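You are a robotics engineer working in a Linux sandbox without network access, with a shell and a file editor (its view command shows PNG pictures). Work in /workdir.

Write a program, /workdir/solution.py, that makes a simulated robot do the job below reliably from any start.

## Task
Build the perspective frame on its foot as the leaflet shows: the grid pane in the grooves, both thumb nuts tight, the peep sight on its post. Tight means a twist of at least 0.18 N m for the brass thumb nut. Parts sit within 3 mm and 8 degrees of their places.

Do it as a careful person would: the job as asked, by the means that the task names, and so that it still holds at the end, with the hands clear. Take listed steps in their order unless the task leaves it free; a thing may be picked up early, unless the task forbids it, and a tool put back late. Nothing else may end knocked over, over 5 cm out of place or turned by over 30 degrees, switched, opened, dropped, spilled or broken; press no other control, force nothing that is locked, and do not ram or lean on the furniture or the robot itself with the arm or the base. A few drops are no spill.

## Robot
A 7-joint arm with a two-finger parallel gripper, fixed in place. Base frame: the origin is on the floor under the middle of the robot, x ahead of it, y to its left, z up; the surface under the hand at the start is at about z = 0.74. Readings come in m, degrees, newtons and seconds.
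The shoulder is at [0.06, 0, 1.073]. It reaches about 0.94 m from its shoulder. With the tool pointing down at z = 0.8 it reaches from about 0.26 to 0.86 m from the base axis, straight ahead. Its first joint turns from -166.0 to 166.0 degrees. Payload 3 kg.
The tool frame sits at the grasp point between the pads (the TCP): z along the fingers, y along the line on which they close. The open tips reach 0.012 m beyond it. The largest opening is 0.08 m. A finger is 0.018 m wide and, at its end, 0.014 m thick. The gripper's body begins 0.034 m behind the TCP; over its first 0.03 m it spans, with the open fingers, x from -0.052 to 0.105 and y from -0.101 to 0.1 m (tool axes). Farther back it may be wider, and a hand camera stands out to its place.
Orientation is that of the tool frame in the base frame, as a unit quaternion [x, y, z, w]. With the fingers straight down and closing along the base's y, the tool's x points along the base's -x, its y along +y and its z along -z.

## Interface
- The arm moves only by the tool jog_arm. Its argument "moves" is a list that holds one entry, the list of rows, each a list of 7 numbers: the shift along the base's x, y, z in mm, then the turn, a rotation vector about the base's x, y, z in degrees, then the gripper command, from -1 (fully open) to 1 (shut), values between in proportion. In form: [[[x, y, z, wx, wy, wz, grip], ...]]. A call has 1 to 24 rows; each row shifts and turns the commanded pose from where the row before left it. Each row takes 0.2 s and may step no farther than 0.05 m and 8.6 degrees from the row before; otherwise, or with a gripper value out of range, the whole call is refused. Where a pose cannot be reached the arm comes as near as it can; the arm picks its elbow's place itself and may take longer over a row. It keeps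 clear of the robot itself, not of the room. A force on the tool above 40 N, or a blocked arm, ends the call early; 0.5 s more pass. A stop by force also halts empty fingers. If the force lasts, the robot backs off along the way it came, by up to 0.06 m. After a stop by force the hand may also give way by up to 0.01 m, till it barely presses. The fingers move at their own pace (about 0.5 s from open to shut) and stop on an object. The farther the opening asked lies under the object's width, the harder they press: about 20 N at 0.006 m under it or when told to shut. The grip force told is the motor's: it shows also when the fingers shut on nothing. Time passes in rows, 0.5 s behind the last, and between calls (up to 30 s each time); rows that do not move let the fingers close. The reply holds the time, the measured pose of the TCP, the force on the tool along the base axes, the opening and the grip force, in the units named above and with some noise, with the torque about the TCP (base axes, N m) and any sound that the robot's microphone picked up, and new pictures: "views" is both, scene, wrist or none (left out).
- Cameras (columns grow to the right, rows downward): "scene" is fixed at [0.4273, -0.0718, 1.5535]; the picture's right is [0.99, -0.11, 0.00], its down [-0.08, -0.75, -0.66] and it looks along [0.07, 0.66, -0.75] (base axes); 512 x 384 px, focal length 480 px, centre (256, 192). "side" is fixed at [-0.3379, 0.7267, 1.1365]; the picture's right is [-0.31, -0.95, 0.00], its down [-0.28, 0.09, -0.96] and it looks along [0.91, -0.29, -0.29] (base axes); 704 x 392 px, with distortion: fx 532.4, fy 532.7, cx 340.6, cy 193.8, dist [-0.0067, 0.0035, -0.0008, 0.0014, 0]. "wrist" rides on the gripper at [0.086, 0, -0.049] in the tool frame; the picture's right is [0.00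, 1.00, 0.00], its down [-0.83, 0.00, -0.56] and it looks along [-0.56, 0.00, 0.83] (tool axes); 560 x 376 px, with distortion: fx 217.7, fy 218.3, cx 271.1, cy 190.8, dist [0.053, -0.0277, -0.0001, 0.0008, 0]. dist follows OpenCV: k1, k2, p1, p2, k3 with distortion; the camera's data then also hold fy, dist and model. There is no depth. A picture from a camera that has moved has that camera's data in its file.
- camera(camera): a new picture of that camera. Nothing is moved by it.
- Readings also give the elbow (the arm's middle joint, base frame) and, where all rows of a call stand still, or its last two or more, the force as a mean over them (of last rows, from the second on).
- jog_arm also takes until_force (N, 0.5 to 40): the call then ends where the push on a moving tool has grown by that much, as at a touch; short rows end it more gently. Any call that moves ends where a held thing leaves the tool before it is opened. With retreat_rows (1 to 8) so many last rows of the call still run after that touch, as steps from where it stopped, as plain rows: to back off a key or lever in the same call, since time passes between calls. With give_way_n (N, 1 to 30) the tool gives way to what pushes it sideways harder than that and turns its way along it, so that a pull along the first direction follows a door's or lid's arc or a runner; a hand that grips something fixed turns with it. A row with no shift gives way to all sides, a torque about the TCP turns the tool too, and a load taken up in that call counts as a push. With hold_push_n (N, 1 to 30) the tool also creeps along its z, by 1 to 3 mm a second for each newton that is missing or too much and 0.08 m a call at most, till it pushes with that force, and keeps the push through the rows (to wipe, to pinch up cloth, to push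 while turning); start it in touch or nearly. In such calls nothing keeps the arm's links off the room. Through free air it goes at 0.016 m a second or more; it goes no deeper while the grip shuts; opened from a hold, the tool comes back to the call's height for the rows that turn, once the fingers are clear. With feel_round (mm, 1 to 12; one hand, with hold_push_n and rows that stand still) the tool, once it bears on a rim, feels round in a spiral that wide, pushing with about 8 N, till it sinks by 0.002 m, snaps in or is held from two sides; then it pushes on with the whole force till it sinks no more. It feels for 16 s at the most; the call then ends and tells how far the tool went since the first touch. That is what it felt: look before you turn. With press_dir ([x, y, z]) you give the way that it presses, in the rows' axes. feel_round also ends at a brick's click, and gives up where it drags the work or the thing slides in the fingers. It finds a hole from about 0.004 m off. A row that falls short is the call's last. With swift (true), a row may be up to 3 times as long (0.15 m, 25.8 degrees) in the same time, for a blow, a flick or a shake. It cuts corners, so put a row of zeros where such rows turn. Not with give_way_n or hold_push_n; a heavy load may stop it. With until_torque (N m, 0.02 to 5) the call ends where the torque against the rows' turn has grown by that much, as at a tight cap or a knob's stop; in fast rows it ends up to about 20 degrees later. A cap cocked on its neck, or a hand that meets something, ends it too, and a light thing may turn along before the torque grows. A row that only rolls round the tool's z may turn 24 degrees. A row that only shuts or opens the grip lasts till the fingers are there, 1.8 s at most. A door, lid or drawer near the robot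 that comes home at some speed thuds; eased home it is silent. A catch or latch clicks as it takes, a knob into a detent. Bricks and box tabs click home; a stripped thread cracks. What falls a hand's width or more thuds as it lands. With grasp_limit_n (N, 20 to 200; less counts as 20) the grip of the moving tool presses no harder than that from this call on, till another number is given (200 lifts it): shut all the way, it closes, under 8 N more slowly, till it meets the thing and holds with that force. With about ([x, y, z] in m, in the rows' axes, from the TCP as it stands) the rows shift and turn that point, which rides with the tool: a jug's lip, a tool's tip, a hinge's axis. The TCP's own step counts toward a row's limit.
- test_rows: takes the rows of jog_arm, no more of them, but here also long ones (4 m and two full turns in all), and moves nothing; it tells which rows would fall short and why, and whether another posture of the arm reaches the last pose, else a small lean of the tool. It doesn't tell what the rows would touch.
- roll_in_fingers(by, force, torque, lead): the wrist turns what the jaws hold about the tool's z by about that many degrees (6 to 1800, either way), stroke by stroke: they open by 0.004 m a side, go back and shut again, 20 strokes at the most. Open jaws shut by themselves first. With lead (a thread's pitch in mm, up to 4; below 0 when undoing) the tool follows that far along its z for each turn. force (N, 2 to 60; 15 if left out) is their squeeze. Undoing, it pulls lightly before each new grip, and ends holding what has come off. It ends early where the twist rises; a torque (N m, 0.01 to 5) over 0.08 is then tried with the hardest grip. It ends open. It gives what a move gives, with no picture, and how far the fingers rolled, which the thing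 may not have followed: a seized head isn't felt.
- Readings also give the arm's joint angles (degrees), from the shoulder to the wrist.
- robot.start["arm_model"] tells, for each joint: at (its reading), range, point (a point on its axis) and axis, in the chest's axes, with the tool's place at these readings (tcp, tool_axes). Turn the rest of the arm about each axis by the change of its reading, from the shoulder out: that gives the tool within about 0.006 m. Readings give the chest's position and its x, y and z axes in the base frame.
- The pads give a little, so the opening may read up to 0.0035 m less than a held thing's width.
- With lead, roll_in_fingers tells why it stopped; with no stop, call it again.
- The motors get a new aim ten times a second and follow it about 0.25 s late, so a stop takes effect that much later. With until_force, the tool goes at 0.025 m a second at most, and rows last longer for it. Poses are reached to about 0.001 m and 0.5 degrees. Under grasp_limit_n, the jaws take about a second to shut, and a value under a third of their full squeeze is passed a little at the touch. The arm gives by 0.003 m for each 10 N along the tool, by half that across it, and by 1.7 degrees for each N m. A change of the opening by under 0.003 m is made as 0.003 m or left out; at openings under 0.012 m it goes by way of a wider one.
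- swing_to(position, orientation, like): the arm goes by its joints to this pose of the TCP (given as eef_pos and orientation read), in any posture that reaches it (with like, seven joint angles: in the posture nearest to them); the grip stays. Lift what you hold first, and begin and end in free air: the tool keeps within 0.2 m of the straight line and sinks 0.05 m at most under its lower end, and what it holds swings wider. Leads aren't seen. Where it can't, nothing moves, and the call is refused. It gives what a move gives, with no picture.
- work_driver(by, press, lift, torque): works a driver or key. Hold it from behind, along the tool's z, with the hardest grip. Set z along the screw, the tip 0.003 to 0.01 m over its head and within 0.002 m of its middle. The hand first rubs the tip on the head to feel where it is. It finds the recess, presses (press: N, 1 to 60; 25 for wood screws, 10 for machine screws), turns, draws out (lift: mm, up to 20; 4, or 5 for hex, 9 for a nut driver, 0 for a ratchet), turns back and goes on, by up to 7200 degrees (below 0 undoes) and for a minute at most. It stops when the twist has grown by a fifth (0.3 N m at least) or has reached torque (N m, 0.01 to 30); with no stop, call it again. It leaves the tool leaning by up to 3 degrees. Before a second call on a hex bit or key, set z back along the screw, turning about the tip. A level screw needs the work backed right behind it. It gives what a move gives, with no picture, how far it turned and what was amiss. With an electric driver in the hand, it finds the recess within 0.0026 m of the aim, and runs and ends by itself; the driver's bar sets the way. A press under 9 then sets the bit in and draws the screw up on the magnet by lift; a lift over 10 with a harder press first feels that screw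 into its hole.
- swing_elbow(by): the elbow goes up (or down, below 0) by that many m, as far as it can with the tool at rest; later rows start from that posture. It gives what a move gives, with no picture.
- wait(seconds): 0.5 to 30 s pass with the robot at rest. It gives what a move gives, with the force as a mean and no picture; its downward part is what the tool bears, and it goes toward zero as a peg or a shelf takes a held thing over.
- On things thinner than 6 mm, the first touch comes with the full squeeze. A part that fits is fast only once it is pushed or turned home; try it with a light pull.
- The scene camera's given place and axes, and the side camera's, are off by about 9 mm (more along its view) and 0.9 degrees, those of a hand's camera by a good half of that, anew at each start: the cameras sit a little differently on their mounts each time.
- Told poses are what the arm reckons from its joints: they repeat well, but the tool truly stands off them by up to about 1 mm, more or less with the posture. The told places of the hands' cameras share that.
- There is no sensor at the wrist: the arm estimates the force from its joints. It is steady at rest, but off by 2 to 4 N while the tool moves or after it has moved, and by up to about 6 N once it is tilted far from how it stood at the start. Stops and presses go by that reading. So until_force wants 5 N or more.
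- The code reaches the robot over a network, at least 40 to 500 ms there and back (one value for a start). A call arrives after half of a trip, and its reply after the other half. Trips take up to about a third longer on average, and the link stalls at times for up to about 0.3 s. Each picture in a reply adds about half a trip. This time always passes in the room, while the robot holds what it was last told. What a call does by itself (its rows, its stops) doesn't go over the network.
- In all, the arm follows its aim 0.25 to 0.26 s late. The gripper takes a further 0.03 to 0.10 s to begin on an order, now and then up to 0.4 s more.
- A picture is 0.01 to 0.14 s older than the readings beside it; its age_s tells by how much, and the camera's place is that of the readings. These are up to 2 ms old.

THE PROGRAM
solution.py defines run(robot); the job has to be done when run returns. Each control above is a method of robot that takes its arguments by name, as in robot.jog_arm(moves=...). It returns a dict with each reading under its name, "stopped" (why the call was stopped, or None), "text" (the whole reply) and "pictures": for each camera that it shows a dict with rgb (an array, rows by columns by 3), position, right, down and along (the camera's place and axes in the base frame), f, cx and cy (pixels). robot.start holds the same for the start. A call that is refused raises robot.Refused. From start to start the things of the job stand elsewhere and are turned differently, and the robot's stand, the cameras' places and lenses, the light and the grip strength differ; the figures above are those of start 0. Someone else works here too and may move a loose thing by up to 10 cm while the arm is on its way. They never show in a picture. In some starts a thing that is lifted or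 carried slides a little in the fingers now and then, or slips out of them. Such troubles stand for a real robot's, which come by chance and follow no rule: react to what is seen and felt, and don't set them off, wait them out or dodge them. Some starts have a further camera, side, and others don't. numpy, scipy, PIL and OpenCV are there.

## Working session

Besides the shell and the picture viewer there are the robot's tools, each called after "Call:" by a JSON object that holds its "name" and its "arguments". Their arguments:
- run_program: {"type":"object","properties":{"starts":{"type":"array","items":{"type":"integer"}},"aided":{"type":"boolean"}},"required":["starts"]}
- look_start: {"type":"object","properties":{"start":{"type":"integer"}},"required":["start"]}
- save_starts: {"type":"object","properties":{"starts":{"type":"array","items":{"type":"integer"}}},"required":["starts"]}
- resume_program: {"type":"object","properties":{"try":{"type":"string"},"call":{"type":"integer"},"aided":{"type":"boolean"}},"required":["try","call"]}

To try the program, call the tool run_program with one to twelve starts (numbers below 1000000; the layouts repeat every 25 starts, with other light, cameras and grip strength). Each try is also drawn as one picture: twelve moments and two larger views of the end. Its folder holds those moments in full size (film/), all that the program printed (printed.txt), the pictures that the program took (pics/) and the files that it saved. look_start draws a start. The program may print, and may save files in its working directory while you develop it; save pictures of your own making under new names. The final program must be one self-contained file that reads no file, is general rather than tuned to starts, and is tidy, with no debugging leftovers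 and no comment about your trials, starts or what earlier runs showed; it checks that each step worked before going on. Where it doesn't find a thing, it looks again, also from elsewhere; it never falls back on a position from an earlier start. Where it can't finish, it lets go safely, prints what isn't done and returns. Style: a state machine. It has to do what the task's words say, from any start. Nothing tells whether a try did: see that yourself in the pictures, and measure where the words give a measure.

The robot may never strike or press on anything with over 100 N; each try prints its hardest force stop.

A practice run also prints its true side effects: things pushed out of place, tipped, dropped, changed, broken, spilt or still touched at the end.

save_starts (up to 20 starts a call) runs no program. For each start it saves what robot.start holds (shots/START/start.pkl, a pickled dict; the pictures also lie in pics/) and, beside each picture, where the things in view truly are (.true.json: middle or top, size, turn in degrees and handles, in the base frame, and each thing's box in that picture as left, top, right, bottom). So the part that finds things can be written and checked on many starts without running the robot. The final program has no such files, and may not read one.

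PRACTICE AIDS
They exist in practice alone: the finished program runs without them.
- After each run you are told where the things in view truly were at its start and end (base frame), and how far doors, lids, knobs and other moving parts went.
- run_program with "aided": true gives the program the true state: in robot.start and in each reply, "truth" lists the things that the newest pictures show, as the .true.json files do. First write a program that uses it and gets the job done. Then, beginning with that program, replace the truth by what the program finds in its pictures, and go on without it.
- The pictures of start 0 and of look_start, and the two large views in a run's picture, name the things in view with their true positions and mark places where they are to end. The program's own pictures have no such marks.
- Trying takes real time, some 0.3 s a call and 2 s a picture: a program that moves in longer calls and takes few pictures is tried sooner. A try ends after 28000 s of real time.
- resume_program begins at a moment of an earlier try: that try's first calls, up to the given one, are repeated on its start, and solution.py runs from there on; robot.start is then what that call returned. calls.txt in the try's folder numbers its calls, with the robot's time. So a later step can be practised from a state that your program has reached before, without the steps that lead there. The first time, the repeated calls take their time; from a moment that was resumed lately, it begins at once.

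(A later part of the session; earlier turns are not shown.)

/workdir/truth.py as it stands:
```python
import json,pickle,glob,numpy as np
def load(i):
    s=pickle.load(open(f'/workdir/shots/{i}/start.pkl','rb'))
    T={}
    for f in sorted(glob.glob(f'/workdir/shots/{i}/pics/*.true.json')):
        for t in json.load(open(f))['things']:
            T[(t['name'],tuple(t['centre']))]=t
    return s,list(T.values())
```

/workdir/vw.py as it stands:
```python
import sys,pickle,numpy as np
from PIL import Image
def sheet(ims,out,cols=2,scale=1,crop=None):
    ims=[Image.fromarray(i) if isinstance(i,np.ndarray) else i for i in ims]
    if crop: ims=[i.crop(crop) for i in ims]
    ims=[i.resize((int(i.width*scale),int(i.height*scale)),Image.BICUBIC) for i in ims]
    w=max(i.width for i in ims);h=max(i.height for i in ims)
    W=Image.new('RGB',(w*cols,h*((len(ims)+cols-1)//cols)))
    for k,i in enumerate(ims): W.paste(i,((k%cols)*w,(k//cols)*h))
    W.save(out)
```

View /workdir/start0/pics/000_scene.png

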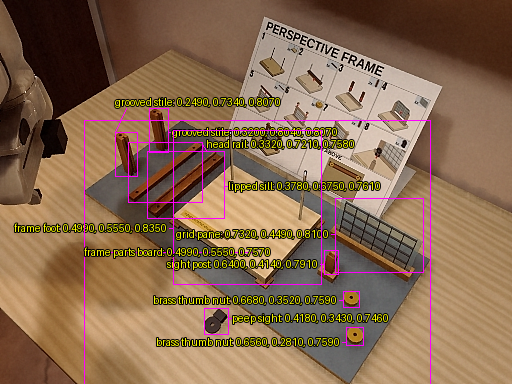

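View /workdir/start0/pics/000_wrist.png

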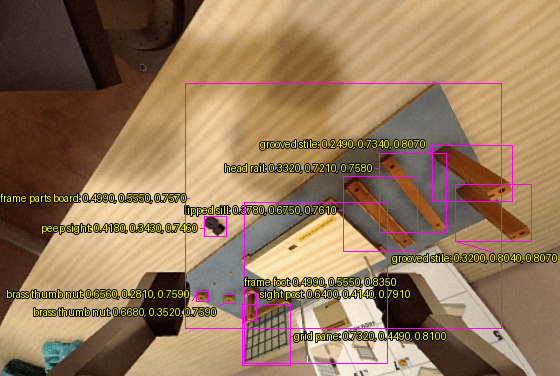

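```bash
cd /workdir && cat > lay.py <<'E'
from truth import *
import math
for i in range(25):
    s,T=load(i)
    if i==0:
        for t in T: print(t)
        print(s.keys()); print(s['arm_model'])
E
python3 lay.py; tail -n +155 solution.py
```

```text
{'name': 'lipped sill', 'centre': [0.378, 0.675, 0.761], 'size': [0.216, 0.027, 0.018], 'yaw': 45.0, 'tilt': 0, 'foot_top_z': [0.752, 0.77], 'box': [343, 176, 417, 251]}
{'name': 'head rail', 'centre': [0.332, 0.721, 0.758], 'size': [0.216, 0.018, 0.012], 'yaw': 45.0, 'tilt': 0, 'foot_top_z': [0.752, 0.764], 'box': [379, 153, 446, 232]}
{'name': 'grooved stile', 'centre': [0.249, 0.734, 0.807], 'size': [0.023, 0.018, 0.11], 'yaw': -45.0, 'tilt': 0, 'foot_top_z': [0.752, 0.862], 'box': [432, 145, 512, 201]}
{'name': 'grooved stile', 'centre': [0.32, 0.804, 0.807], 'size': [0.023, 0.018, 0.11], 'yaw': -45.0, 'tilt': 0, 'foot_top_z': [0.752, 0.862], 'box': [455, 184, 531, 241]}
{'name': 'grid pane', 'centre': [0.732, 0.449, 0.81], 'size': [0.163, 0.004, 0.109], 'yaw': -45.0, 'tilt': 0, 'foot_top_z': [0.756, 0.865], 'box': [242, 303, 290, 365]}
{'name': 'sight post', 'centre': [0.64, 0.414, 0.791], 'size': [0.018, 0.01, 0.071], 'yaw': -45.0, 'tilt': 0, 'foot_top_z': [0.756, 0.827], 'box': [247, 293, 256, 320]}
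{'name': 'peep sight', 'centre': [0.418, 0.343, 0.746], 'size': [0.03, 0.014, 0.044], 'yaw': 133.0, 'tilt': 99, 'foot_top_z': [0.736, 0.756], 'box': [204, 216, 226, 236]}
{'name': 'brass thumb nut', 'centre': [0.668, 0.352, 0.759], 'size': [0.028, 0.027, 0.014], 'yaw': 158.0, 'tilt': 0, 'foot_top_z': [0.752, 0.766], 'box': [223, 294, 235, 303]}
{'name': 'brass thumb nut', 'centre': [0.656, 0.281, 0.759], 'size': [0.028, 0.027, 0.014], 'yaw': 149.0, 'tilt': 0, 'foot_top_z': [0.752, 0.766], 'box': [196, 291, 208, 301]}
{'name': 'frame foot', 'centre': [0.499, 0.555, 0.835], 'size': [0.24, 0.19, 0.166], 'yaw': -45.0, 'tilt': 0, 'foot_top_z': [0.752, 0.918], 'box': [244, 202, 387, 363]}
{'name': 'frame parts board', 'centre': [0.499, 0.555, 0.757], 'size': [0.68, 0.31, 0.034], 'yaw': -45.0, 'tilt': 0, 'foot_top_z': [0.74, 0.774], 'box': [185, 83, 501, 326]}
dict_keys(['stopped', 'text', 'time_s', 'eef_pos', 'orientation', 'ft_force', 'ft_torque', 'opening', 'grip_force', 'joint angles', 'elbow', 'chest position', 'chest axes', 'pictures', 'arm_model'])
{'at': [75.07, -9.1, 0.18, 134.3, 0.09, 54.72, 75.11], 'range': [[-164.0, 164.0], [-99.0, 99.0], [-164.0, 164.0], [6.0, 174.0], [-164.0, 164.0], [-33.0, 179.0], [-209.0, 119.0]], 'point': [[0.06, 0.0, 0.0], [0.06, 0.0, 0.0], [0.0471, -0.0483, 0.312], [0.0679, 0.0305, 0.3251], [0.16, 0.3799, 0.1711], [0.16, 0.3799, 0.1711], [0.1824, 0.4652, 0.0643]], 'axis': [[0.0, 0.0, 1.0], [-0.9663, 0.2576, 0.0], [-0.0407, -0.1528, 0.9874], [-0.967, 0.2546, -0.0005], [0.2084, 0.7901, -0.5764], [-0.9668, 0.2555, 0.0008], [-0.0004, 0.0016, -1.0]], 'slides': [False, False, False, False, False, False, False], 'tcp': [0.1824, 0.4653, -0.0357], 'tool_axes': [[-1.0, -0.0015, 0.0004], [-0.0015, 1.0, 0.0016], [-0.0004, 0.0016, -1.0]]}
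DOWN=pose(rotation=np.diag([-1.,1,-1]))
class T:
    def __init__(s,robot,B):
        s.r=robot; s.last=robot.start; s.B=B; s.g=-1; s.log=[]; s.aim=s.now()
    def now(s): return pose(s.last['eef_pos'],Rotation.from_quat(s.last['orientation']).as_matrix())
    def P(s,x,y,z,head,pitch=0,roll=0): return s.B@shift(x*MM,y*MM,z*MM)@turn(Z,head)@turn(Y,-pitch)@turn(X,roll)@DOWN
    def say(s,t):
        l=s.last; o=inverse(s.B)@s.now(); e=(s.now()[:3,3]-s.aim[:3,3])*1000
        print(t,'t%.0f'%l['time_s'],o[:3,3]*1000,'err',s.B[:3,:3].T@e,'F',s.B[:3,:3].T@l['ft_force'],'T',s.B[:3,:3].T@l['ft_torque'],'op',l['opening'],l['grip_force'],'q4',l['joint angles'][3],l['stopped'] or '',[x for x in l['text'].split('\n') if x.split(':')[0] not in('time_s','eef_pos','orientation','ft_force','ft_torque','opening','grip_force','joint angles','elbow','chest position','chest axes',"joints allow a turn about the tool's z of")] or '')
    def go(s,G,name='go',step=0.045,ang=8.3,**k):
        d=G[:3,3]-s.aim[:3,3]; w=np.degrees(rotation_vector(G@inverse(s.aim)))
        n=max(1,math.ceil(max(np.linalg.norm(d)/step,np.linalg.norm(w)/ang)))
        rows=[[float(v) for v in(*(d*1000/n),*(w/n),s.g)]]*n
        while rows:
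            s.last=s.r.jog_arm(moves=[rows[:24]],**k); rows=rows[24:]
            if s.last['stopped']: break
        s.aim=G; s.say(name)
        if s.last['stopped']: s.aim=s.now()
        if k.get('views'): s.log.append((name,s.last))
    def grip(s,mm,**k): s.g=1-mm/40; s.go(s.aim,'grip',**k)
    def look(s,name): s.go(s.aim,name,views='wrist')
    def up(s,z,**k): G=s.aim.copy(); G[2,3]=s.B[2,3]+z*MM; s.go(G,'z',**k)
    def save(s): pickle.dump(s.log,open('log.pkl','wb'))
def run(robot):
    e=T(robot,shift(0.4982,0.5559,0.7403)@turn(Z,-44.956))
    try: steps(e,robot)
    finally: e.save()
def steps(e,robot):
    P=e.P
    # sill
    e.g=1-42/40
    e.go(P(-170,26.5,250,90)); e.up(60); e.look('s0'); e.up(25); e.grip(0,grasp_limit_n=40); e.look('s1')
    e.up(230); e.go(P(-26.5,62,230,180)); e.up(200); e.look('s2'); e.up(175,until_force=7); e.look('s3'); e.up(47,until_force=8); e.look('s4')
    e.grip(40); e.up(230)
    # far stile, leaning
    e.g=1-45/40
    e.go(P(-302.5,50,200,90,25)); e.up(140); e.look('t0'); e.up(105); e.grip(0); e.look('t1'); e.up(300)
    e.go(P(-87.5,62,300,90,25)); e.up(276); e.look('t2'); e.up(255,until_force=7); e.up(138,until_force=8); e.look('t3'); e.grip(45); e.up(250)
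    # near stile
    e.go(P(-302.5,-50,200,0)); e.up(140); e.look('u0'); e.up(105); e.grip(0); e.look('u1'); e.up(300)
    e.go(P(-100,0,300,90));e.go(P(87.5,62,300,180)); e.up(276); e.look('u2'); e.up(255,until_force=7); e.up(138,until_force=8); e.look('u3'); e.grip(45); e.up(250)
    # pane
    e.g=1-25/40
    e.go(P(200,90,250,90)); e.go(P(210,90.7,250,0,20)); e.up(150); e.look('p0'); e.up(112); e.grip(0); e.look('p1'); e.up(280)
    e.go(P(-30,62,280,0,20)); e.up(258); e.look('p2'); e.up(240,until_force=7); e.look('p3'); e.up(141,until_force=8); e.look('p4'); e.grip(25); e.up(250)
    # rail
    e.g=1-35/40
    e.go(P(-235,0,250,90)); e.up(60); e.look('r0'); e.up(25); e.grip(0); e.look('r1'); e.up(230)
    e.go(P(0,62,230,180)); e.up(195); e.look('r2'); e.up(168,until_force=8); e.look('r3'); e.grip(35); e.up(250)
    # nut
    e.g=1-45/40
    e.go(P(263,-24,250,90)); e.up(60); e.look('n0'); e.up(25); e.grip(0); e.look('n1'); e.up(230)
    e.go(P(90,62,230,90)); e.up(197); e.look('n2'); e.up(182,until_force=6); e.look('n3')
    for k in range(3):
        e.last=robot.roll_in_fingers(by=1440,force=15,torque=0.22,lead=1); e.aim=e.now(); e.say('roll'); e.g=1-e.last['opening']*25; e.look('n4%d'%k)
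    e.up(250); e.go(P(0,-40,200,90,20)); e.look('end')
```

```bash
cd /workdir && ls v runs/005_start0 runs/006_start0 && python3 -c "
import pickle
from vw import *
L=dict(pickle.load(open('runs/005_start0/log.pkl','rb')))
print(list(L))
sheet([L['leaf']['pictures']['wrist']['rgb'][::-1,::-1].copy(),L['leaf2']['pictures']['wrist']['rgb'][::-1,::-1].copy()],'v/a.png',1,2.4)
L=dict(pickle.load(open('runs/006_start0/log.pkl','rb')))
print([(n,list(L[n]['pictures'])) for n in L])
"; cat lay.py > /dev/null; python3 - <<'E'
from truth import *
import math
for i in range(25):
    s,T=load(i)
    b=[t for t in T if t['name']=='frame parts board'][0]
    c=np.array(b['centre']); a=math.radians(b['yaw']); R=np.array([[math.cos(a),math.sin(a)],[-math.sin(a),math.cos(a)]])
    out=[]
    for t in T:
        if t['name'] in('lipped sill','head rail','peep sight','brass thumb nut'):
            p=R@(np.array(t['centre'][:2])-c[:2])*1000
            out.append('%s(%d,%d,%d y%d t%d)'%(t['name'].split()[-1][:3],p[0],p[1],(t['centre'][2]-.74)*1000,(t['yaw']-b['yaw']+180)%360-180,t['tilt']))
    print(i,(R@(c[:2]-[.06,0])*1000).round(),' '.join(out))
E
```

```text
runs/005_start0:
calls.txt
film
film.png
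log.pkl
pics
printed.txt
solution.py

runs/006_start0:
calls.txt
film
film.png
log.pkl
pics
printed.txt
solution.py

v:
a.png
b.png
leaf.png
m0.png
m1.png
m2.png
scene0.png
side0.png
wrist0.png
['all', 'leaf', 'leaf2', 'leaf3', 'rodL', 'rodR', 'mort', 'mort2', 'sill', 'sill2', 'stile', 'stile2', 'stile3', 'post', 'post2', 'post3', 'nut', 'sight', 'sight2', 'sight3', 'sight4', 'sc', 'sd']
[('c0', ['wrist']), ('c1', ['wrist']), ('c2', ['wrist']), ('c3', ['wrist']), ('c4', ['wrist']), ('c5', ['wrist']), ('c6', ['wrist']), ('c6b', ['wrist']), ('c7', ['wrist']), ('c8', ['wrist']), ('c9', ['wrist']), ('c10', ['wrist']), ('c11', ['wrist']), ('c12', ['wrist']), ('c13', ['wrist']), ('c14', ['wrist']), ('f0', ['wrist']), ('fx', []), ('f1', ['wrist']), ('f1.5', ['wrist']), ('f2', ['wrist']), ('h90', ['scene', 'wrist']), ('hs90', ['side']), ('h135', ['scene', 'wrist']), ('hs135', ['side']), ('h180', ['scene', 'wrist']), ('hs180', ['side']), ('h0', ['scene', 'wrist']), ('hs0', ['side']), ('h45', ['scene', 'wrist']), ('hs45', ['side']), ('up', ['wrist']), ('up2', ['wrist'])]
0 [-82. 703.] sil(-170,0,21 y90 t0) rai(-235,0,18 y90 t0) sig(92,-207,6 y178 t99) nut(263,-24,19 y-157 t0) nut(304,-82,19 y-166 t0)
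1 [-82. 703.] sil(-181,10,21 y-103 t0) rai(-351,-125,6 y-90 t0) sig(332,18,34 y-23 t0) nut(231,-96,19 y67 t0) nut(348,-115,13 y21 t55)
2 [-82. 703.] sil(-170,0,21 y90 t0) rai(-168,-166,14 y-174 t23) sig(255,-185,6 y-22 t99) nut(178,-124,19 y-82 t0) nut(266,47,19 y-75 t0)Traceback (most recent call last):
  File "<stdin>", line 5, in <module>
IndexError: list index out of range
```

View /workdir/v/a.png

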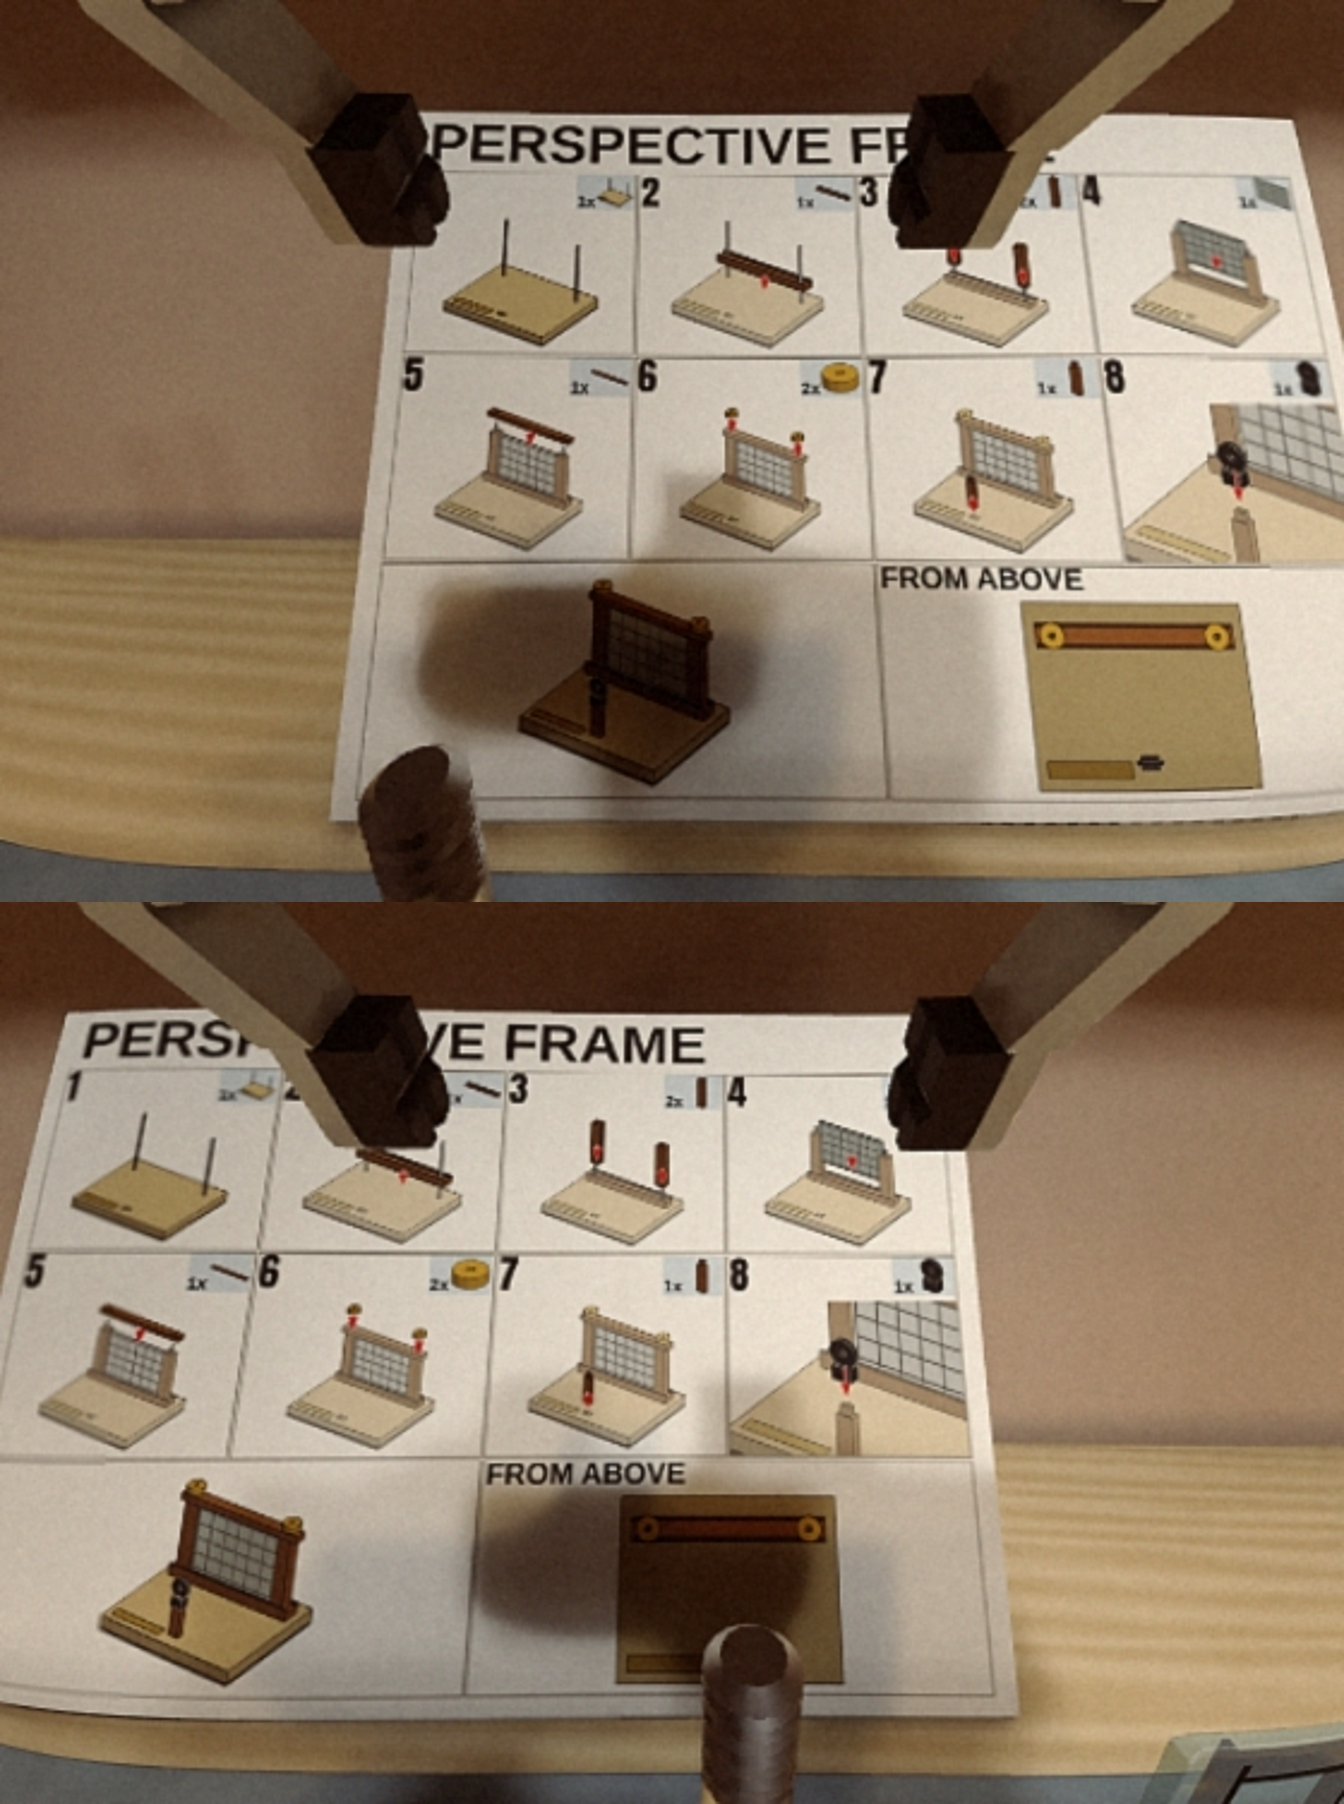

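```bash
cd /workdir && cat > lay.py <<'E'
from truth import *
import math
for i in range(25):
    s,T=load(i)
    b=[t for t in T if t['name'] in('frame parts board','frame foot')]
    if not b: print(i,'none',[t['name'] for t in T]); continue
    b=b[0]
    c=np.array(b['centre']); a=math.radians(b['yaw']); R=np.array([[math.cos(a),math.sin(a)],[-math.sin(a),math.cos(a)]])
    out=[]
    for t in T:
        if t['name'] in('lipped sill','head rail','peep sight','brass thumb nut'):
            p=R@(np.array(t['centre'][:2])-c[:2])*1000
            out.append('%s(%d,%d,%d y%d t%d)'%(t['name'].split()[-1][:3],p[0],p[1],(t['centre'][2]-.74)*1000,(t['yaw']-b['yaw']+180)%360-180,t['tilt']))
    print(i,(R@(c[:2]-[.06,0])*1000).round(),' '.join(out), list(s['pictures']), s['eef_pos'], s['chest position'])
print(set(t['name'] for i in range(25) for t in load(i)[1]))
E
python3 lay.py; python3 -c "
import pickle
from vw import *
L=dict(pickle.load(open('runs/006_start0/log.pkl','rb')))
for n in ('h90','h135','h180','h0','h45'): print(n,L[n]['eef_pos'],L[n]['orientation'])
sheet([L[n]['pictures']['side']['rgb'] for n in ('hs90','hs135','hs180','hs0','hs45')],'v/a.png',2,1.3)
"
```

```text
0 [-82. 703.] sil(-170,0,21 y90 t0) rai(-235,0,18 y90 t0) sig(92,-207,6 y178 t99) nut(263,-24,19 y-157 t0) nut(304,-82,19 y-166 t0) ['scene', 'wrist', 'side'] [0.1824, 0.4654, 1.0374] [-0.0001, 0.0001, 1.0728]
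1 [-82. 703.] sil(-181,10,21 y-103 t0) rai(-351,-125,6 y-90 t0) sig(332,18,34 y-23 t0) nut(231,-96,19 y67 t0) nut(348,-115,13 y21 t55) ['scene', 'wrist', 'side'] [0.1958, 0.3903, 1.0016] [0.0002, -0.0, 1.073]
2 [-82. 703.] sil(-170,0,21 y90 t0) rai(-168,-166,14 y-174 t23) sig(255,-185,6 y-22 t99) nut(178,-124,19 y-82 t0) nut(266,47,19 y-75 t0) ['scene', 'wrist', 'side'] [0.4106, 0.2586, 1.0454] [-0.0, 0.0, 1.073]
3 none ['lipped sill', 'head rail', 'grooved stile', 'grooved stile', 'grid pane', 'sight post', 'peep sight', 'brass thumb nut', 'brass thumb nut']
4 none ['lipped sill', 'head rail', 'grooved stile', 'grooved stile', 'grid pane', 'sight post', 'peep sight', 'brass thumb nut', 'brass thumb nut']
5 none ['lipped sill', 'head rail', 'grooved stile', 'grooved stile', 'grid pane', 'sight post', 'peep sight', 'brass thumb nut', 'brass thumb nut']
6 none ['lipped sill', 'head rail', 'grooved stile', 'grooved stile', 'grid pane', 'sight post', 'peep sight', 'brass thumb nut', 'brass thumb nut']
7 none ['lipped sill', 'head rail', 'grooved stile', 'grooved stile', 'grid pane', 'sight post', 'peep sight', 'brass thumb nut', 'brass thumb nut']
8 none ['lipped sill', 'head rail', 'grooved stile', 'grooved stile', 'grid pane', 'sight post', 'peep sight', 'brass thumb nut', 'brass thumb nut']
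9 none ['lipped sill', 'head rail', 'grooved stile', 'grooved stile', 'grid pane', 'sight post', 'peep sight', 'brass thumb nut', 'brass thumb nut']
10 none ['lipped sill', 'head rail', 'grooved stile', 'grooved stile', 'grid pane', 'sight post', 'peep sight', 'brass thumb nut', 'brass thumb nut']
11 [-82. 703.] sil(-170,0,21 y90 t0) rai(-194,-168,14 y-170 t17) sig(247,-2,34 y-100 t0) nut(201,-146,19 y-140 t0) nut(88,-164,12 y-155 t49) ['scene', 'wrist', 'side'] [0.3605, 0.428, 1.0331] [-0.0, -0.0, 1.073]
12 [ 18. 702.] sil(-170,0,21 y90 t0) rai(-231,-127,18 y88 t0) sig(175,-183,6 y-1 t99) nut(104,-124,19 y104 t0) nut(247,-164,10 y-146 t32) ['scene', 'wrist', 'side'] [0.3316, 0.451, 1.0598] [-0.0002, 0.0, 1.073]
13 none ['lipped sill', 'head rail', 'grooved stile', 'grooved stile', 'grid pane', 'sight post', 'peep sight', 'brass thumb nut', 'brass thumb nut']
14 [-82. 752.] sil(-170,0,21 y90 t0) rai(-245,-150,18 y102 t0) sig(296,4,34 y101 t0) nut(333,-110,19 y-112 t0) nut(227,-117,19 y125 t0) ['scene', 'wrist', 'side'] [0.2827, 0.3522, 1.007] [0.0, -0.0, 1.0729]
15 [ 18. 702.] sil(-186,-39,21 y-113 t0) rai(-323,102,18 y3 t0) sig(106,-130,34 y9 t0) nut(258,-48,19 y141 t0) nut(229,43,19 y136 t0) ['scene', 'wrist', 'side'] [0.4031, 0.3881, 1.0041] [0.0001, -0.0001, 1.073]
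16 none ['lipped sill', 'head rail', 'grooved stile', 'grooved stile', 'grid pane', 'sight post', 'peep sight', 'brass thumb nut', 'brass thumb nut']
17 none ['lipped sill', 'head rail', 'grooved stile', 'grooved stile', 'grid pane', 'sight post', 'peep sight', 'brass thumb nut', 'brass thumb nut']
18 none ['lipped sill', 'head rail', 'grooved stile', 'grooved stile', 'grid pane', 'sight post', 'peep sight', 'brass thumb nut', 'brass thumb nut']
19 none ['lipped sill', 'head rail', 'grooved stile', 'grooved stile', 'grid pane', 'sight post', 'peep sight', 'brass thumb nut', 'brass thumb nut']
20 [-33. 703.] sil(-169,0,21 y90 t0) rai(-253,9,18 y-87 t0) sig(128,-144,34 y150 t0) nut(248,-55,19 y-127 t0) nut(347,-115,13 y-90 t56) ['scene', 'wrist', 'side'] [0.3149, 0.4627, 1.0737] [0.0001, -0.0002, 1.0729]
21 none ['lipped sill', 'head rail', 'grooved stile', 'grooved stile', 'grid pane', 'sight post', 'peep sight', 'brass thumb nut', 'brass thumb nut']
22 none ['lipped sill', 'head rail', 'grooved stile', 'grooved stile', 'grid pane', 'sight post', 'peep sight', 'brass thumb nut', 'brass thumb nut']
23 [ 18. 702.] sil(-170,0,21 y90 t0) rai(-235,0,18 y90 t0) sig(156,-102,34 y30 t0) nut(236,133,19 y125 t0) nut(306,24,19 y-139 t0) ['scene', 'wrist', 'side'] [0.3863, 0.2291, 1.0841] [-0.0001, -0.0001, 1.0728]
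24 [-33. 703.] sil(-169,0,21 y90 t0) rai(-241,45,18 y87 t0) sig(220,-127,34 y29 t0) nut(299,-45,19 y-166 t0) nut(311,-98,19 y71 t0) ['scene', 'wrist', 'side'] [0.4127, 0.349, 1.0304] [0.0001, 0.0, 1.073]
{'sight post', 'lipped sill', 'peep sight', 'frame parts board', 'brass thumb nut', 'grid pane', 'frame foot', 'head rail', 'grooved stile'}
h90 [0.216, 0.4842, 0.8999] [-0.383, 0.924, -0.003, -0.002]
h135 [0.2162, 0.4843, 0.8999] [0.708, -0.706, -0.003, -0.003]
h180 [0.2163, 0.4841, 0.9003] [0.923, -0.384, 0.001, 0.003]
h0 [0.2165, 0.4848, 0.9001] [0.382, 0.924, -0.002, -0.001]
h45 [0.2157, 0.4834, 0.8999] [0.002, 1.0, 0.002, 0.0]
```

View /workdir/v/a.png

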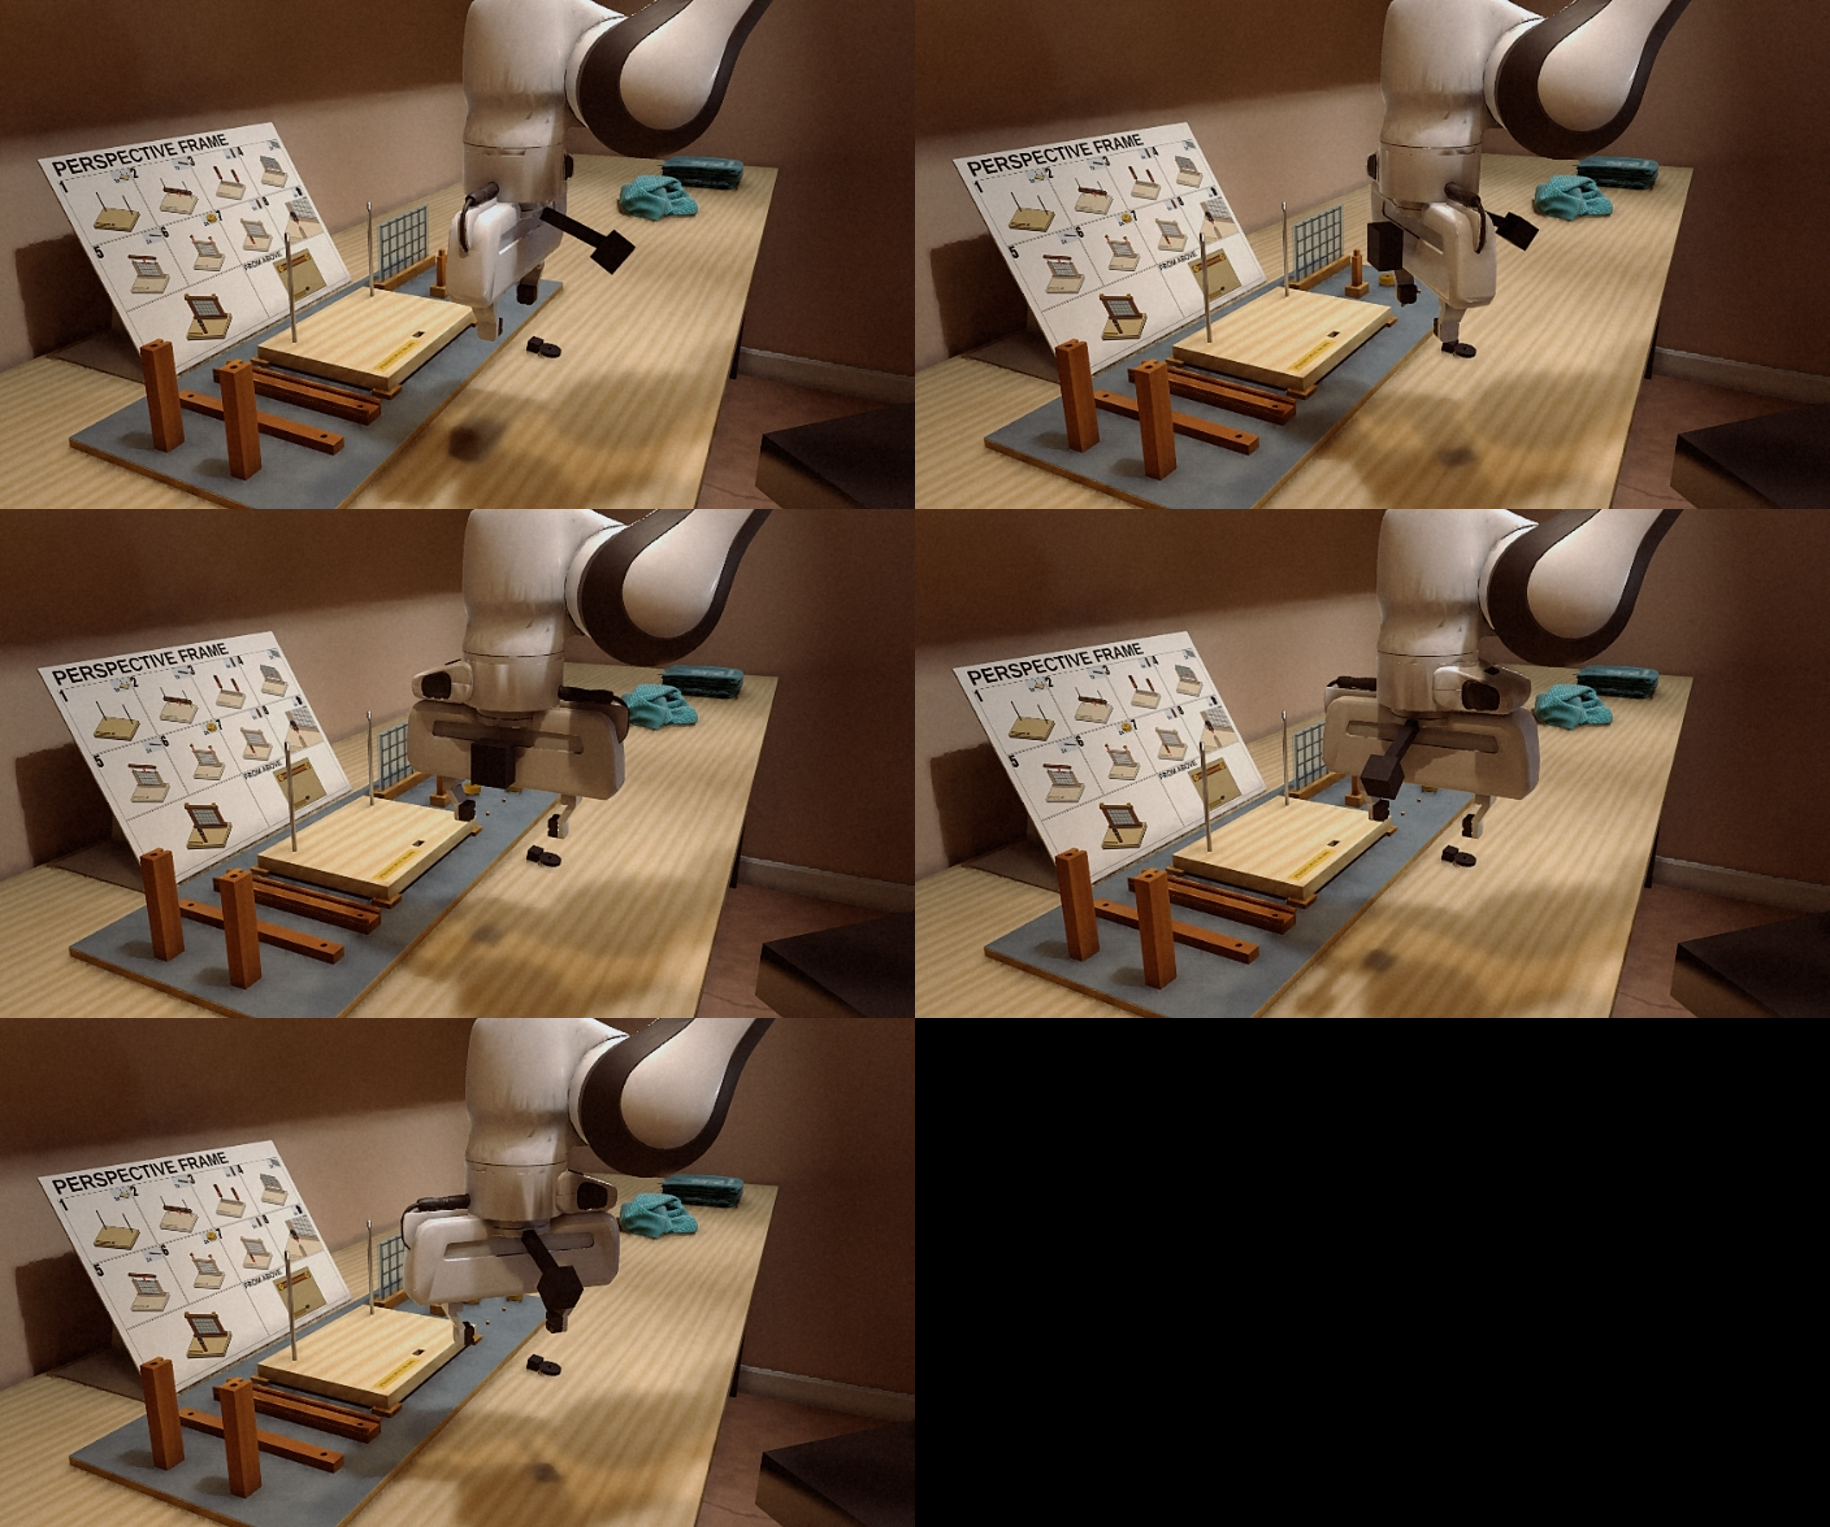

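```bash
cd /workdir && cat > lay.py <<'E'
from truth import *
import math
def board(T):
    b=[t for t in T if t['name']=='sight post'][0]
    a=math.radians(-45); R=np.array([[math.cos(a),math.sin(a)],[-math.sin(a),math.cos(a)]])
    return np.array(b['centre'][:2])-R.T@[.2,0],R
if __name__=='__main__':
  for i in range(25):
    s,T=load(i)
    c,R=board(T)
    out=[]
    for t in T:
        if t['name'] in('lipped sill','head rail','peep sight','brass thumb nut'):
            p=R@(np.array(t['centre'][:2])-c[:2])*1000
            out.append('%s(%d,%d,%d y%d t%d)'%(t['name'].split()[-1][:3],p[0],p[1],(t['centre'][2]-.74)*1000,(t['yaw']+45+180)%360-180,t['tilt']))
    print(i,(R@(c[:2]-[.06,0])*1000).round(),' '.join(out), len(s['pictures']))
E
python3 lay.py; cat runs/007_start0/printed.txt | cut -c1-260 | tail -32; cat runs/007_start0/calls.txt | tail -5
```

```text
0 [-83. 703.] sil(-169,0,21 y90 t0) rai(-234,0,18 y90 t0) sig(93,-207,6 y178 t99) nut(263,-24,19 y-157 t0) nut(305,-82,19 y-166 t0) 3
1 [-83. 703.] sil(-181,10,21 y-103 t0) rai(-350,-125,6 y-90 t0) sig(332,18,34 y-23 t0) nut(232,-96,19 y67 t0) nut(349,-115,13 y21 t55) 3
2 [-83. 703.] sil(-169,0,21 y90 t0) rai(-167,-166,14 y-174 t23) sig(256,-185,6 y-22 t99) nut(178,-124,19 y-82 t0) nut(267,47,19 y-75 t0) 3
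3 [ 18. 703.] sil(-170,0,21 y90 t0) rai(-235,0,18 y90 t0) sig(115,-141,34 y13 t0) nut(349,-99,10 y-123 t32) nut(173,-80,19 y-2 t3) 3
4 [-32. 753.] sil(-188,-41,21 y-84 t0) rai(-248,-21,18 y90 t0) sig(331,-35,34 y-47 t0) nut(316,-89,19 y2 t0) nut(54,-152,19 y-107 t0) 3
5 [-83. 703.] sil(-169,0,21 y90 t0) rai(-178,-168,9 y-180 t90) sig(264,-113,34 y-67 t0) nut(121,-143,19 y82 t0) nut(348,-110,13 y-32 t54) 3
6 [ 18. 703.] sil(-170,0,21 y90 t0) rai(-235,0,18 y90 t0) sig(325,-87,34 y-40 t0) nut(313,-39,19 y-130 t0) nut(103,-131,19 y23 t0) 3
7 [-132.  703.] sil(-170,0,21 y90 t0) rai(-246,28,18 y102 t0) sig(245,-132,34 y-39 t0) nut(318,-110,19 y-21 t0) nut(186,-170,13 y-5 t90) 3
8 [ 18. 703.] sil(-170,0,21 y90 t0) rai(-245,158,18 y88 t6) sig(169,-101,34 y90 t0) nut(58,-140,19 y4 t0) nut(231,-147,19 y125 t0) 3
9 [-132.  703.] sil(-170,0,21 y90 t0) rai(-249,70,18 y-91 t0) sig(261,-142,34 y-9 t0) nut(94,-164,12 y169 t47) nut(249,16,19 y136 t0) 3
10 [117. 702.] sil(-169,0,21 y90 t0) rai(-234,0,18 y90 t0) sig(175,-135,34 y-18 t0) nut(351,-73,9 y111 t27) nut(203,-72,19 y101 t0) 3
11 [-83. 703.] sil(-169,0,21 y90 t0) rai(-193,-168,14 y-170 t17) sig(248,-2,34 y-100 t0) nut(202,-146,19 y-140 t0) nut(88,-164,12 y-155 t49) 3
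12 [ 18. 703.] sil(-170,0,21 y90 t0) rai(-231,-128,18 y88 t0) sig(175,-184,6 y-1 t99) nut(104,-125,19 y104 t0) nut(247,-164,10 y-146 t32) 3
13 [-32. 702.] sil(-169,0,21 y90 t0) rai(-231,-35,18 y-87 t0) sig(238,-135,34 y-47 t0) nut(175,-168,9 y-134 t22) nut(354,-15,8 y-3 t12) 3
14 [-83. 752.] sil(-169,0,21 y90 t0) rai(-244,-150,18 y102 t0) sig(297,4,34 y101 t0) nut(334,-110,19 y-112 t0) nut(228,-117,19 y125 t0) 3
15 [ 18. 703.] sil(-186,-40,21 y-113 t0) rai(-323,101,18 y3 t0) sig(106,-131,34 y9 t0) nut(257,-49,19 y141 t0) nut(229,42,19 y136 t0) 3
16 [-83. 703.] sil(-169,33,21 y77 t0) rai(-234,0,18 y90 t0) sig(57,-142,34 y-117 t0) nut(349,35,12 y138 t46) nut(272,-101,19 y-73 t0) 3
17 [117. 702.] sil(-169,0,21 y90 t0) rai(-234,0,18 y90 t0) sig(286,-32,34 y75 t0) nut(238,-38,19 y126 t0) nut(168,-77,19 y40 t0) 3
18 [-132.  703.] sil(-170,0,21 y90 t0) rai(-235,0,18 y90 t0) sig(248,43,34 y-30 t0) nut(249,-154,19 y-139 t0) nut(330,-21,19 y-139 t0) 3
19 [-32. 702.] sil(-169,0,21 y90 t0) rai(-234,0,18 y90 t0) sig(114,-153,34 y-80 t0) nut(290,49,19 y85 t0) nut(329,-64,19 y-177 t0) 3
20 [-32. 702.] sil(-169,0,21 y90 t0) rai(-253,9,18 y-87 t0) sig(128,-143,34 y150 t0) nut(248,-55,19 y-127 t0) nut(347,-115,13 y-90 t56) 3
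21 [-83. 703.] sil(-169,0,21 y90 t0) rai(-249,-89,18 y-99 t0) sig(77,-190,14 y102 t80) nut(372,-5,7 y-18 t180) nut(349,-64,12 y-63 t50) 3
22 [-83. 703.] sil(-169,0,21 y90 t0) rai(-234,0,18 y90 t0) sig(123,-209,6 y-6 t99) nut(275,-164,10 y-59 t31) nut(296,-48,19 y-108 t0) 3
23 [ 18. 703.] sil(-170,0,21 y90 t0) rai(-235,0,18 y90 t0) sig(156,-103,34 y30 t0) nut(236,132,19 y125 t0) nut(306,23,19 y-139 t0) 3
24 [-32. 702.] sil(-169,0,21 y90 t0) rai(-241,45,18 y87 t0) sig(220,-126,34 y29 t0) nut(298,-45,19 y-166 t0) nut(311,-98,19 y71 t0) 3
z t115 [-235.18   -1.09   25.3 ] err [-0.18 -1.09  0.3 ] F [ 1.84 -1.98  0.6 ] T [0.06 0.33 0.03] op 0.0345 0.1 q4 60.1  ['stops so far: 4, the hardest at 40 N']
grip t116 [-235.11   -0.88   25.8 ] err [-0.11 -0.88  0.8 ] F [ 2.19 -1.2   1.4 ] T [ 0.    0.35 -0.02] op 0.0174 20.2 q4 60.3  ['mean force: [0.61, -2.41, 1.46]', 'stops so far: 4, the hardest at 40 N']
r1 t117 [-235.26   -0.88   25.8 ] err [-0.26 -0.88  0.8 ] F [ 1.98 -2.12  1.6 ] T [0.07 0.35 0.  ] op 0.0174 19.7 q4 60.3  ['mean force: [0.24, -2.61, 1.69]', 'stops so far: 4, the hardest at 40 N']
z t119 [-234.55   -1.3   229.9 ] err [ 0.45 -1.3  -0.1 ] F [ 2.62  0.07 -1.9 ] T [-0.09  0.35 -0.07] op 0.0174 19.9 q4 60.0  ['stops so far: 4, the hardest at 40 N']
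go t122 [ -0.16  61.59 230.7 ] err [-0.16 -0.41  0.7 ] F [ 1.41 -0.85  0.4 ] T [-0.01  0.09  0.  ] op 0.0174 19.3 q4 60.1  ['stops so far: 4, the hardest at 40 N']
z t123 [ -0.31  60.88 195.2 ] err [-0.31 -1.12  0.2 ] F [ 3.68 -1.56  2.2 ] T [ 0.08  0.33 -0.03] op 0.0174 20.3 q4 62.8  ['stops so far: 4, the hardest at 40 N']
r2 t124 [ -0.38  60.81 195.6 ] err [-0.38 -1.19  0.6 ] F [ 3.68 -1.56  2.4 ] T [ 0.11  0.35 -0.01] op 0.0174 19.6 q4 62.7  ['mean force: [1.55, -3.71, 2.37]', 'stops so far: 4, the hardest at 40 N']
z t126 [ -0.38  60.95 191.5 ] err [-0.38 -1.05 23.5 ] F [ 4.74 -1.77  1.4 ] T [0.13 0.43 0.04] op 0.0174 20.0 q4 62.8 stopped in row 1: the force on the tool changed by as much as was asked; the commanded pose now lies on the row's line, as far along as the to
r3 t127 [ -0.38  60.95 191.5 ] err [0. 0. 0.] F [ 4.67 -1.28  0.7 ] T [0.14 0.48 0.  ] op 0.0174 20.2 q4 62.8  ['mean force: [2.37, -4.22, 0.78]', 'stops so far: 4, the hardest at 40 N']
grip t128 [ -0.38  60.95 191.5 ] err [0. 0. 0.] F [ 4.52 -1.28  0.6 ] T [0.14 0.42 0.02] op 0.0354 0.0 q4 62.8  ['mean force: [2.32, -4.15, 0.64]', 'stops so far: 4, the hardest at 40 N']
z t130 [ -0.02  61.02 249.4 ] err [ 0.35  0.07 -0.6 ] F [ 1.84 -2.12  0.6 ] T [0.11 0.14 0.12] op 0.0354 0.1 q4 58.6  ['stops so far: 4, the hardest at 40 N']
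go t133 [263.94 -23.89 250.3 ] err [0.94 0.11 0.3 ] F [ 3.61 -1.2  -0.6 ] T [0.01 0.28 0.11] op 0.0455 0.0 q4 85.6  ['stops so far: 4, the hardest at 40 N']
z t135 [263.31 -23.68  59.2 ] err [ 0.31  0.32 -0.8 ] F [ 2.62 -1.49 -1.9 ] T [ 0.11  0.24 -0.05] op 0.0455 0.1 q4 88.4  ['stops so far: 4, the hardest at 40 N']
n0 t136 [263.24 -23.61  59.4 ] err [ 0.24  0.39 -0.6 ] F [ 2.62 -1.35 -1.8 ] T [ 0.09  0.23 -0.06] op 0.0455 0.1 q4 88.4  ['mean force: [0.87, -2.76, -1.8]', 'stops so far: 4, the hardest at 40 N']
z t137 [263.24 -23.75  25.1 ] err [0.24 0.25 0.1 ] F [ 2.12  0.28 -0.7 ] T [-0.01  0.11  0.03] op 0.0452 0.1 q4 86.9  ['stops so far: 4, the hardest at 40 N']
grip t139 [263.17 -24.1   25.  ] err [ 0.17 -0.1   0.  ] F [ 2.26 -1.42 -2.  ] T [0.02 0.18 0.01] op 0.0267 20.4 q4 87.1  ['mean force: [0.85, -2.47, -1.56]', 'stops so far: 4, the hardest at 40 N']
n1 t140 [263.17 -24.1   25.  ] err [ 0.17 -0.1   0.  ] F [ 2.33 -1.2  -2.2 ] T [0.02 0.19 0.02] op 0.0267 20.4 q4 87.1  ['mean force: [0.73, -2.52, -2.02]', 'stops so far: 4, the hardest at 40 N']
z t142 [263.45 -24.39 229.3 ] err [ 0.45 -0.39 -0.7 ] F [ 3.61 -1.35 -2.4 ] T [ 0.17  0.42 -0.05] op 0.0267 20.3 q4 86.9  ['stops so far: 4, the hardest at 40 N']
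go t143 [ 91.05  61.94 230.3 ] err [ 1.05 -0.06  0.3 ] F [ 2.12 -0.57  0.2 ] T [-0.13  0.28  0.08] op 0.0267 19.7 q4 62.4  ['stops so far: 4, the hardest at 40 N']
z t145 [ 90.56  62.58 196.3 ] err [ 0.56  0.58 -0.7 ] F [ 2.47 -2.48  0.8 ] T [0.13 0.25 0.03] op 0.0267 19.8 q4 64.4  ['stops so far: 4, the hardest at 40 N']
n2 t146 [ 90.56  62.58 196.5 ] err [ 0.56  0.58 -0.5 ] F [ 2.54 -2.41  1.1 ] T [0.13 0.25 0.04] op 0.0267 20.3 q4 64.3  ['mean force: [0.07, -3.53, 1.1]', 'stops so far: 4, the hardest at 40 N']
z t147 [ 90.56  63.57 190.  ] err [0.56 1.57 8.  ] F [ 0.85 -0.99  2.6 ] T [0.   0.14 0.09] op 0.0264 19.8 q4 64.6 stopped in row 1: the force on the tool changed by as much as was asked; the commanded pose now lies on the row's line, as far along as the tool 
n3 t148 [ 90.63  61.52 189.5 ] err [ 0.07 -2.05 -0.5 ] F [ 1.2  -5.16  0.  ] T [0.14 0.11 0.08] op 0.0264 19.8 q4 65.3  ['mean force: [-1.34, -2.95, 1.23]', 'stops so far: 4, the hardest at 40 N']
roll t208 [ 90.77  60.81 186.  ] err [0. 0. 0.] F [ 1.77 -0.64 -0.3 ] T [0.03 0.14 0.09] op 0.0415 0.1 q4 66.3  ['mean force: [0.6, -1.6, -0.19]', 'stops so far: 4, the hardest at 40 N', 'fingers rolled: 1010.0', 'strokes: 7']
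n40 t210 [ 90.77  60.81 186.  ] err [0. 0. 0.] F [ 1.77 -0.64 -0.2 ] T [0.05 0.15 0.11] op 0.0415 0.0 q4 66.3  ['mean force: [0.78, -1.69, -0.19]', 'stops so far: 4, the hardest at 40 N']
roll t279 [ 90.27  60.88 182.6 ] err [0. 0. 0.] F [ 3.18 -1.49  0.7 ] T [0.15 0.29 0.03] op 0.0415 0.0 q4 67.7  ['mean force: [1.31, -3.29, 0.71]', 'stops so far: 4, the hardest at 40 N', 'fingers rolled: 1080.0', 'strokes: 7']
n41 t280 [ 90.27  60.88 182.6 ] err [0. 0. 0.] F [ 3.18 -1.49  0.7 ] T [0.16 0.29 0.06] op 0.0415 0.0 q4 67.7  ['mean force: [1.26, -3.3, 0.73]', 'stops so far: 4, the hardest at 40 N']
roll t304 [ 90.91  60.53 182.6 ] err [0. 0. 0.] F [ 1.77 -0.07 -0.4 ] T [-0.06  0.11  0.04] op 0.0415 0.1 q4 66.8 the twist at the wrist rose to the torque asked for ['mean force: [1.24, -1.44, -0.55]', 'stops so far: 4, the hardest at 40 N', 'fingers rolled: 
n42 t305 [ 90.98  60.46 182.6 ] err [ 0.07 -0.07  0.  ] F [ 1.77 -0.07 -0.6 ] T [-0.08  0.12  0.04] op 0.0415 0.1 q4 66.8  ['mean force: [1.19, -1.32, -0.49]', 'stops so far: 4, the hardest at 40 N']
z t306 [ 90.91  60.1  249.4 ] err [-0.   -0.42 -0.6 ] F [1.41 0.14 0.2 ] T [-0.11  0.13  0.05] op 0.0415 0.0 q4 62.8  ['stops so far: 4, the hardest at 40 N']
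go t309 [  0.96 -38.89 200.1 ] err [0.96 1.11 0.1 ] F [ 2.4  -0.43  1.1 ] T [-0.13  0.08  0.18] op 0.0415 0.1 q4 115.1  ['stops so far: 4, the hardest at 40 N']
end t311 [  0.18 -39.81 200.  ] err [0.18 0.19 0.  ] F [ 2.4  -0.85  0.1 ] T [-0.08  0.1   0.19] op 0.0415 0.1 q4 115.3  ['mean force: [0.05, -1.6, 0.36]', 'stops so far: 4, the hardest at 40 N']
95 304.0 s roll_in_fingers
96 305.1 s jog_arm
97 306.4 s jog_arm
98 308.8 s jog_arm
99 310.6 s jog_arm
```

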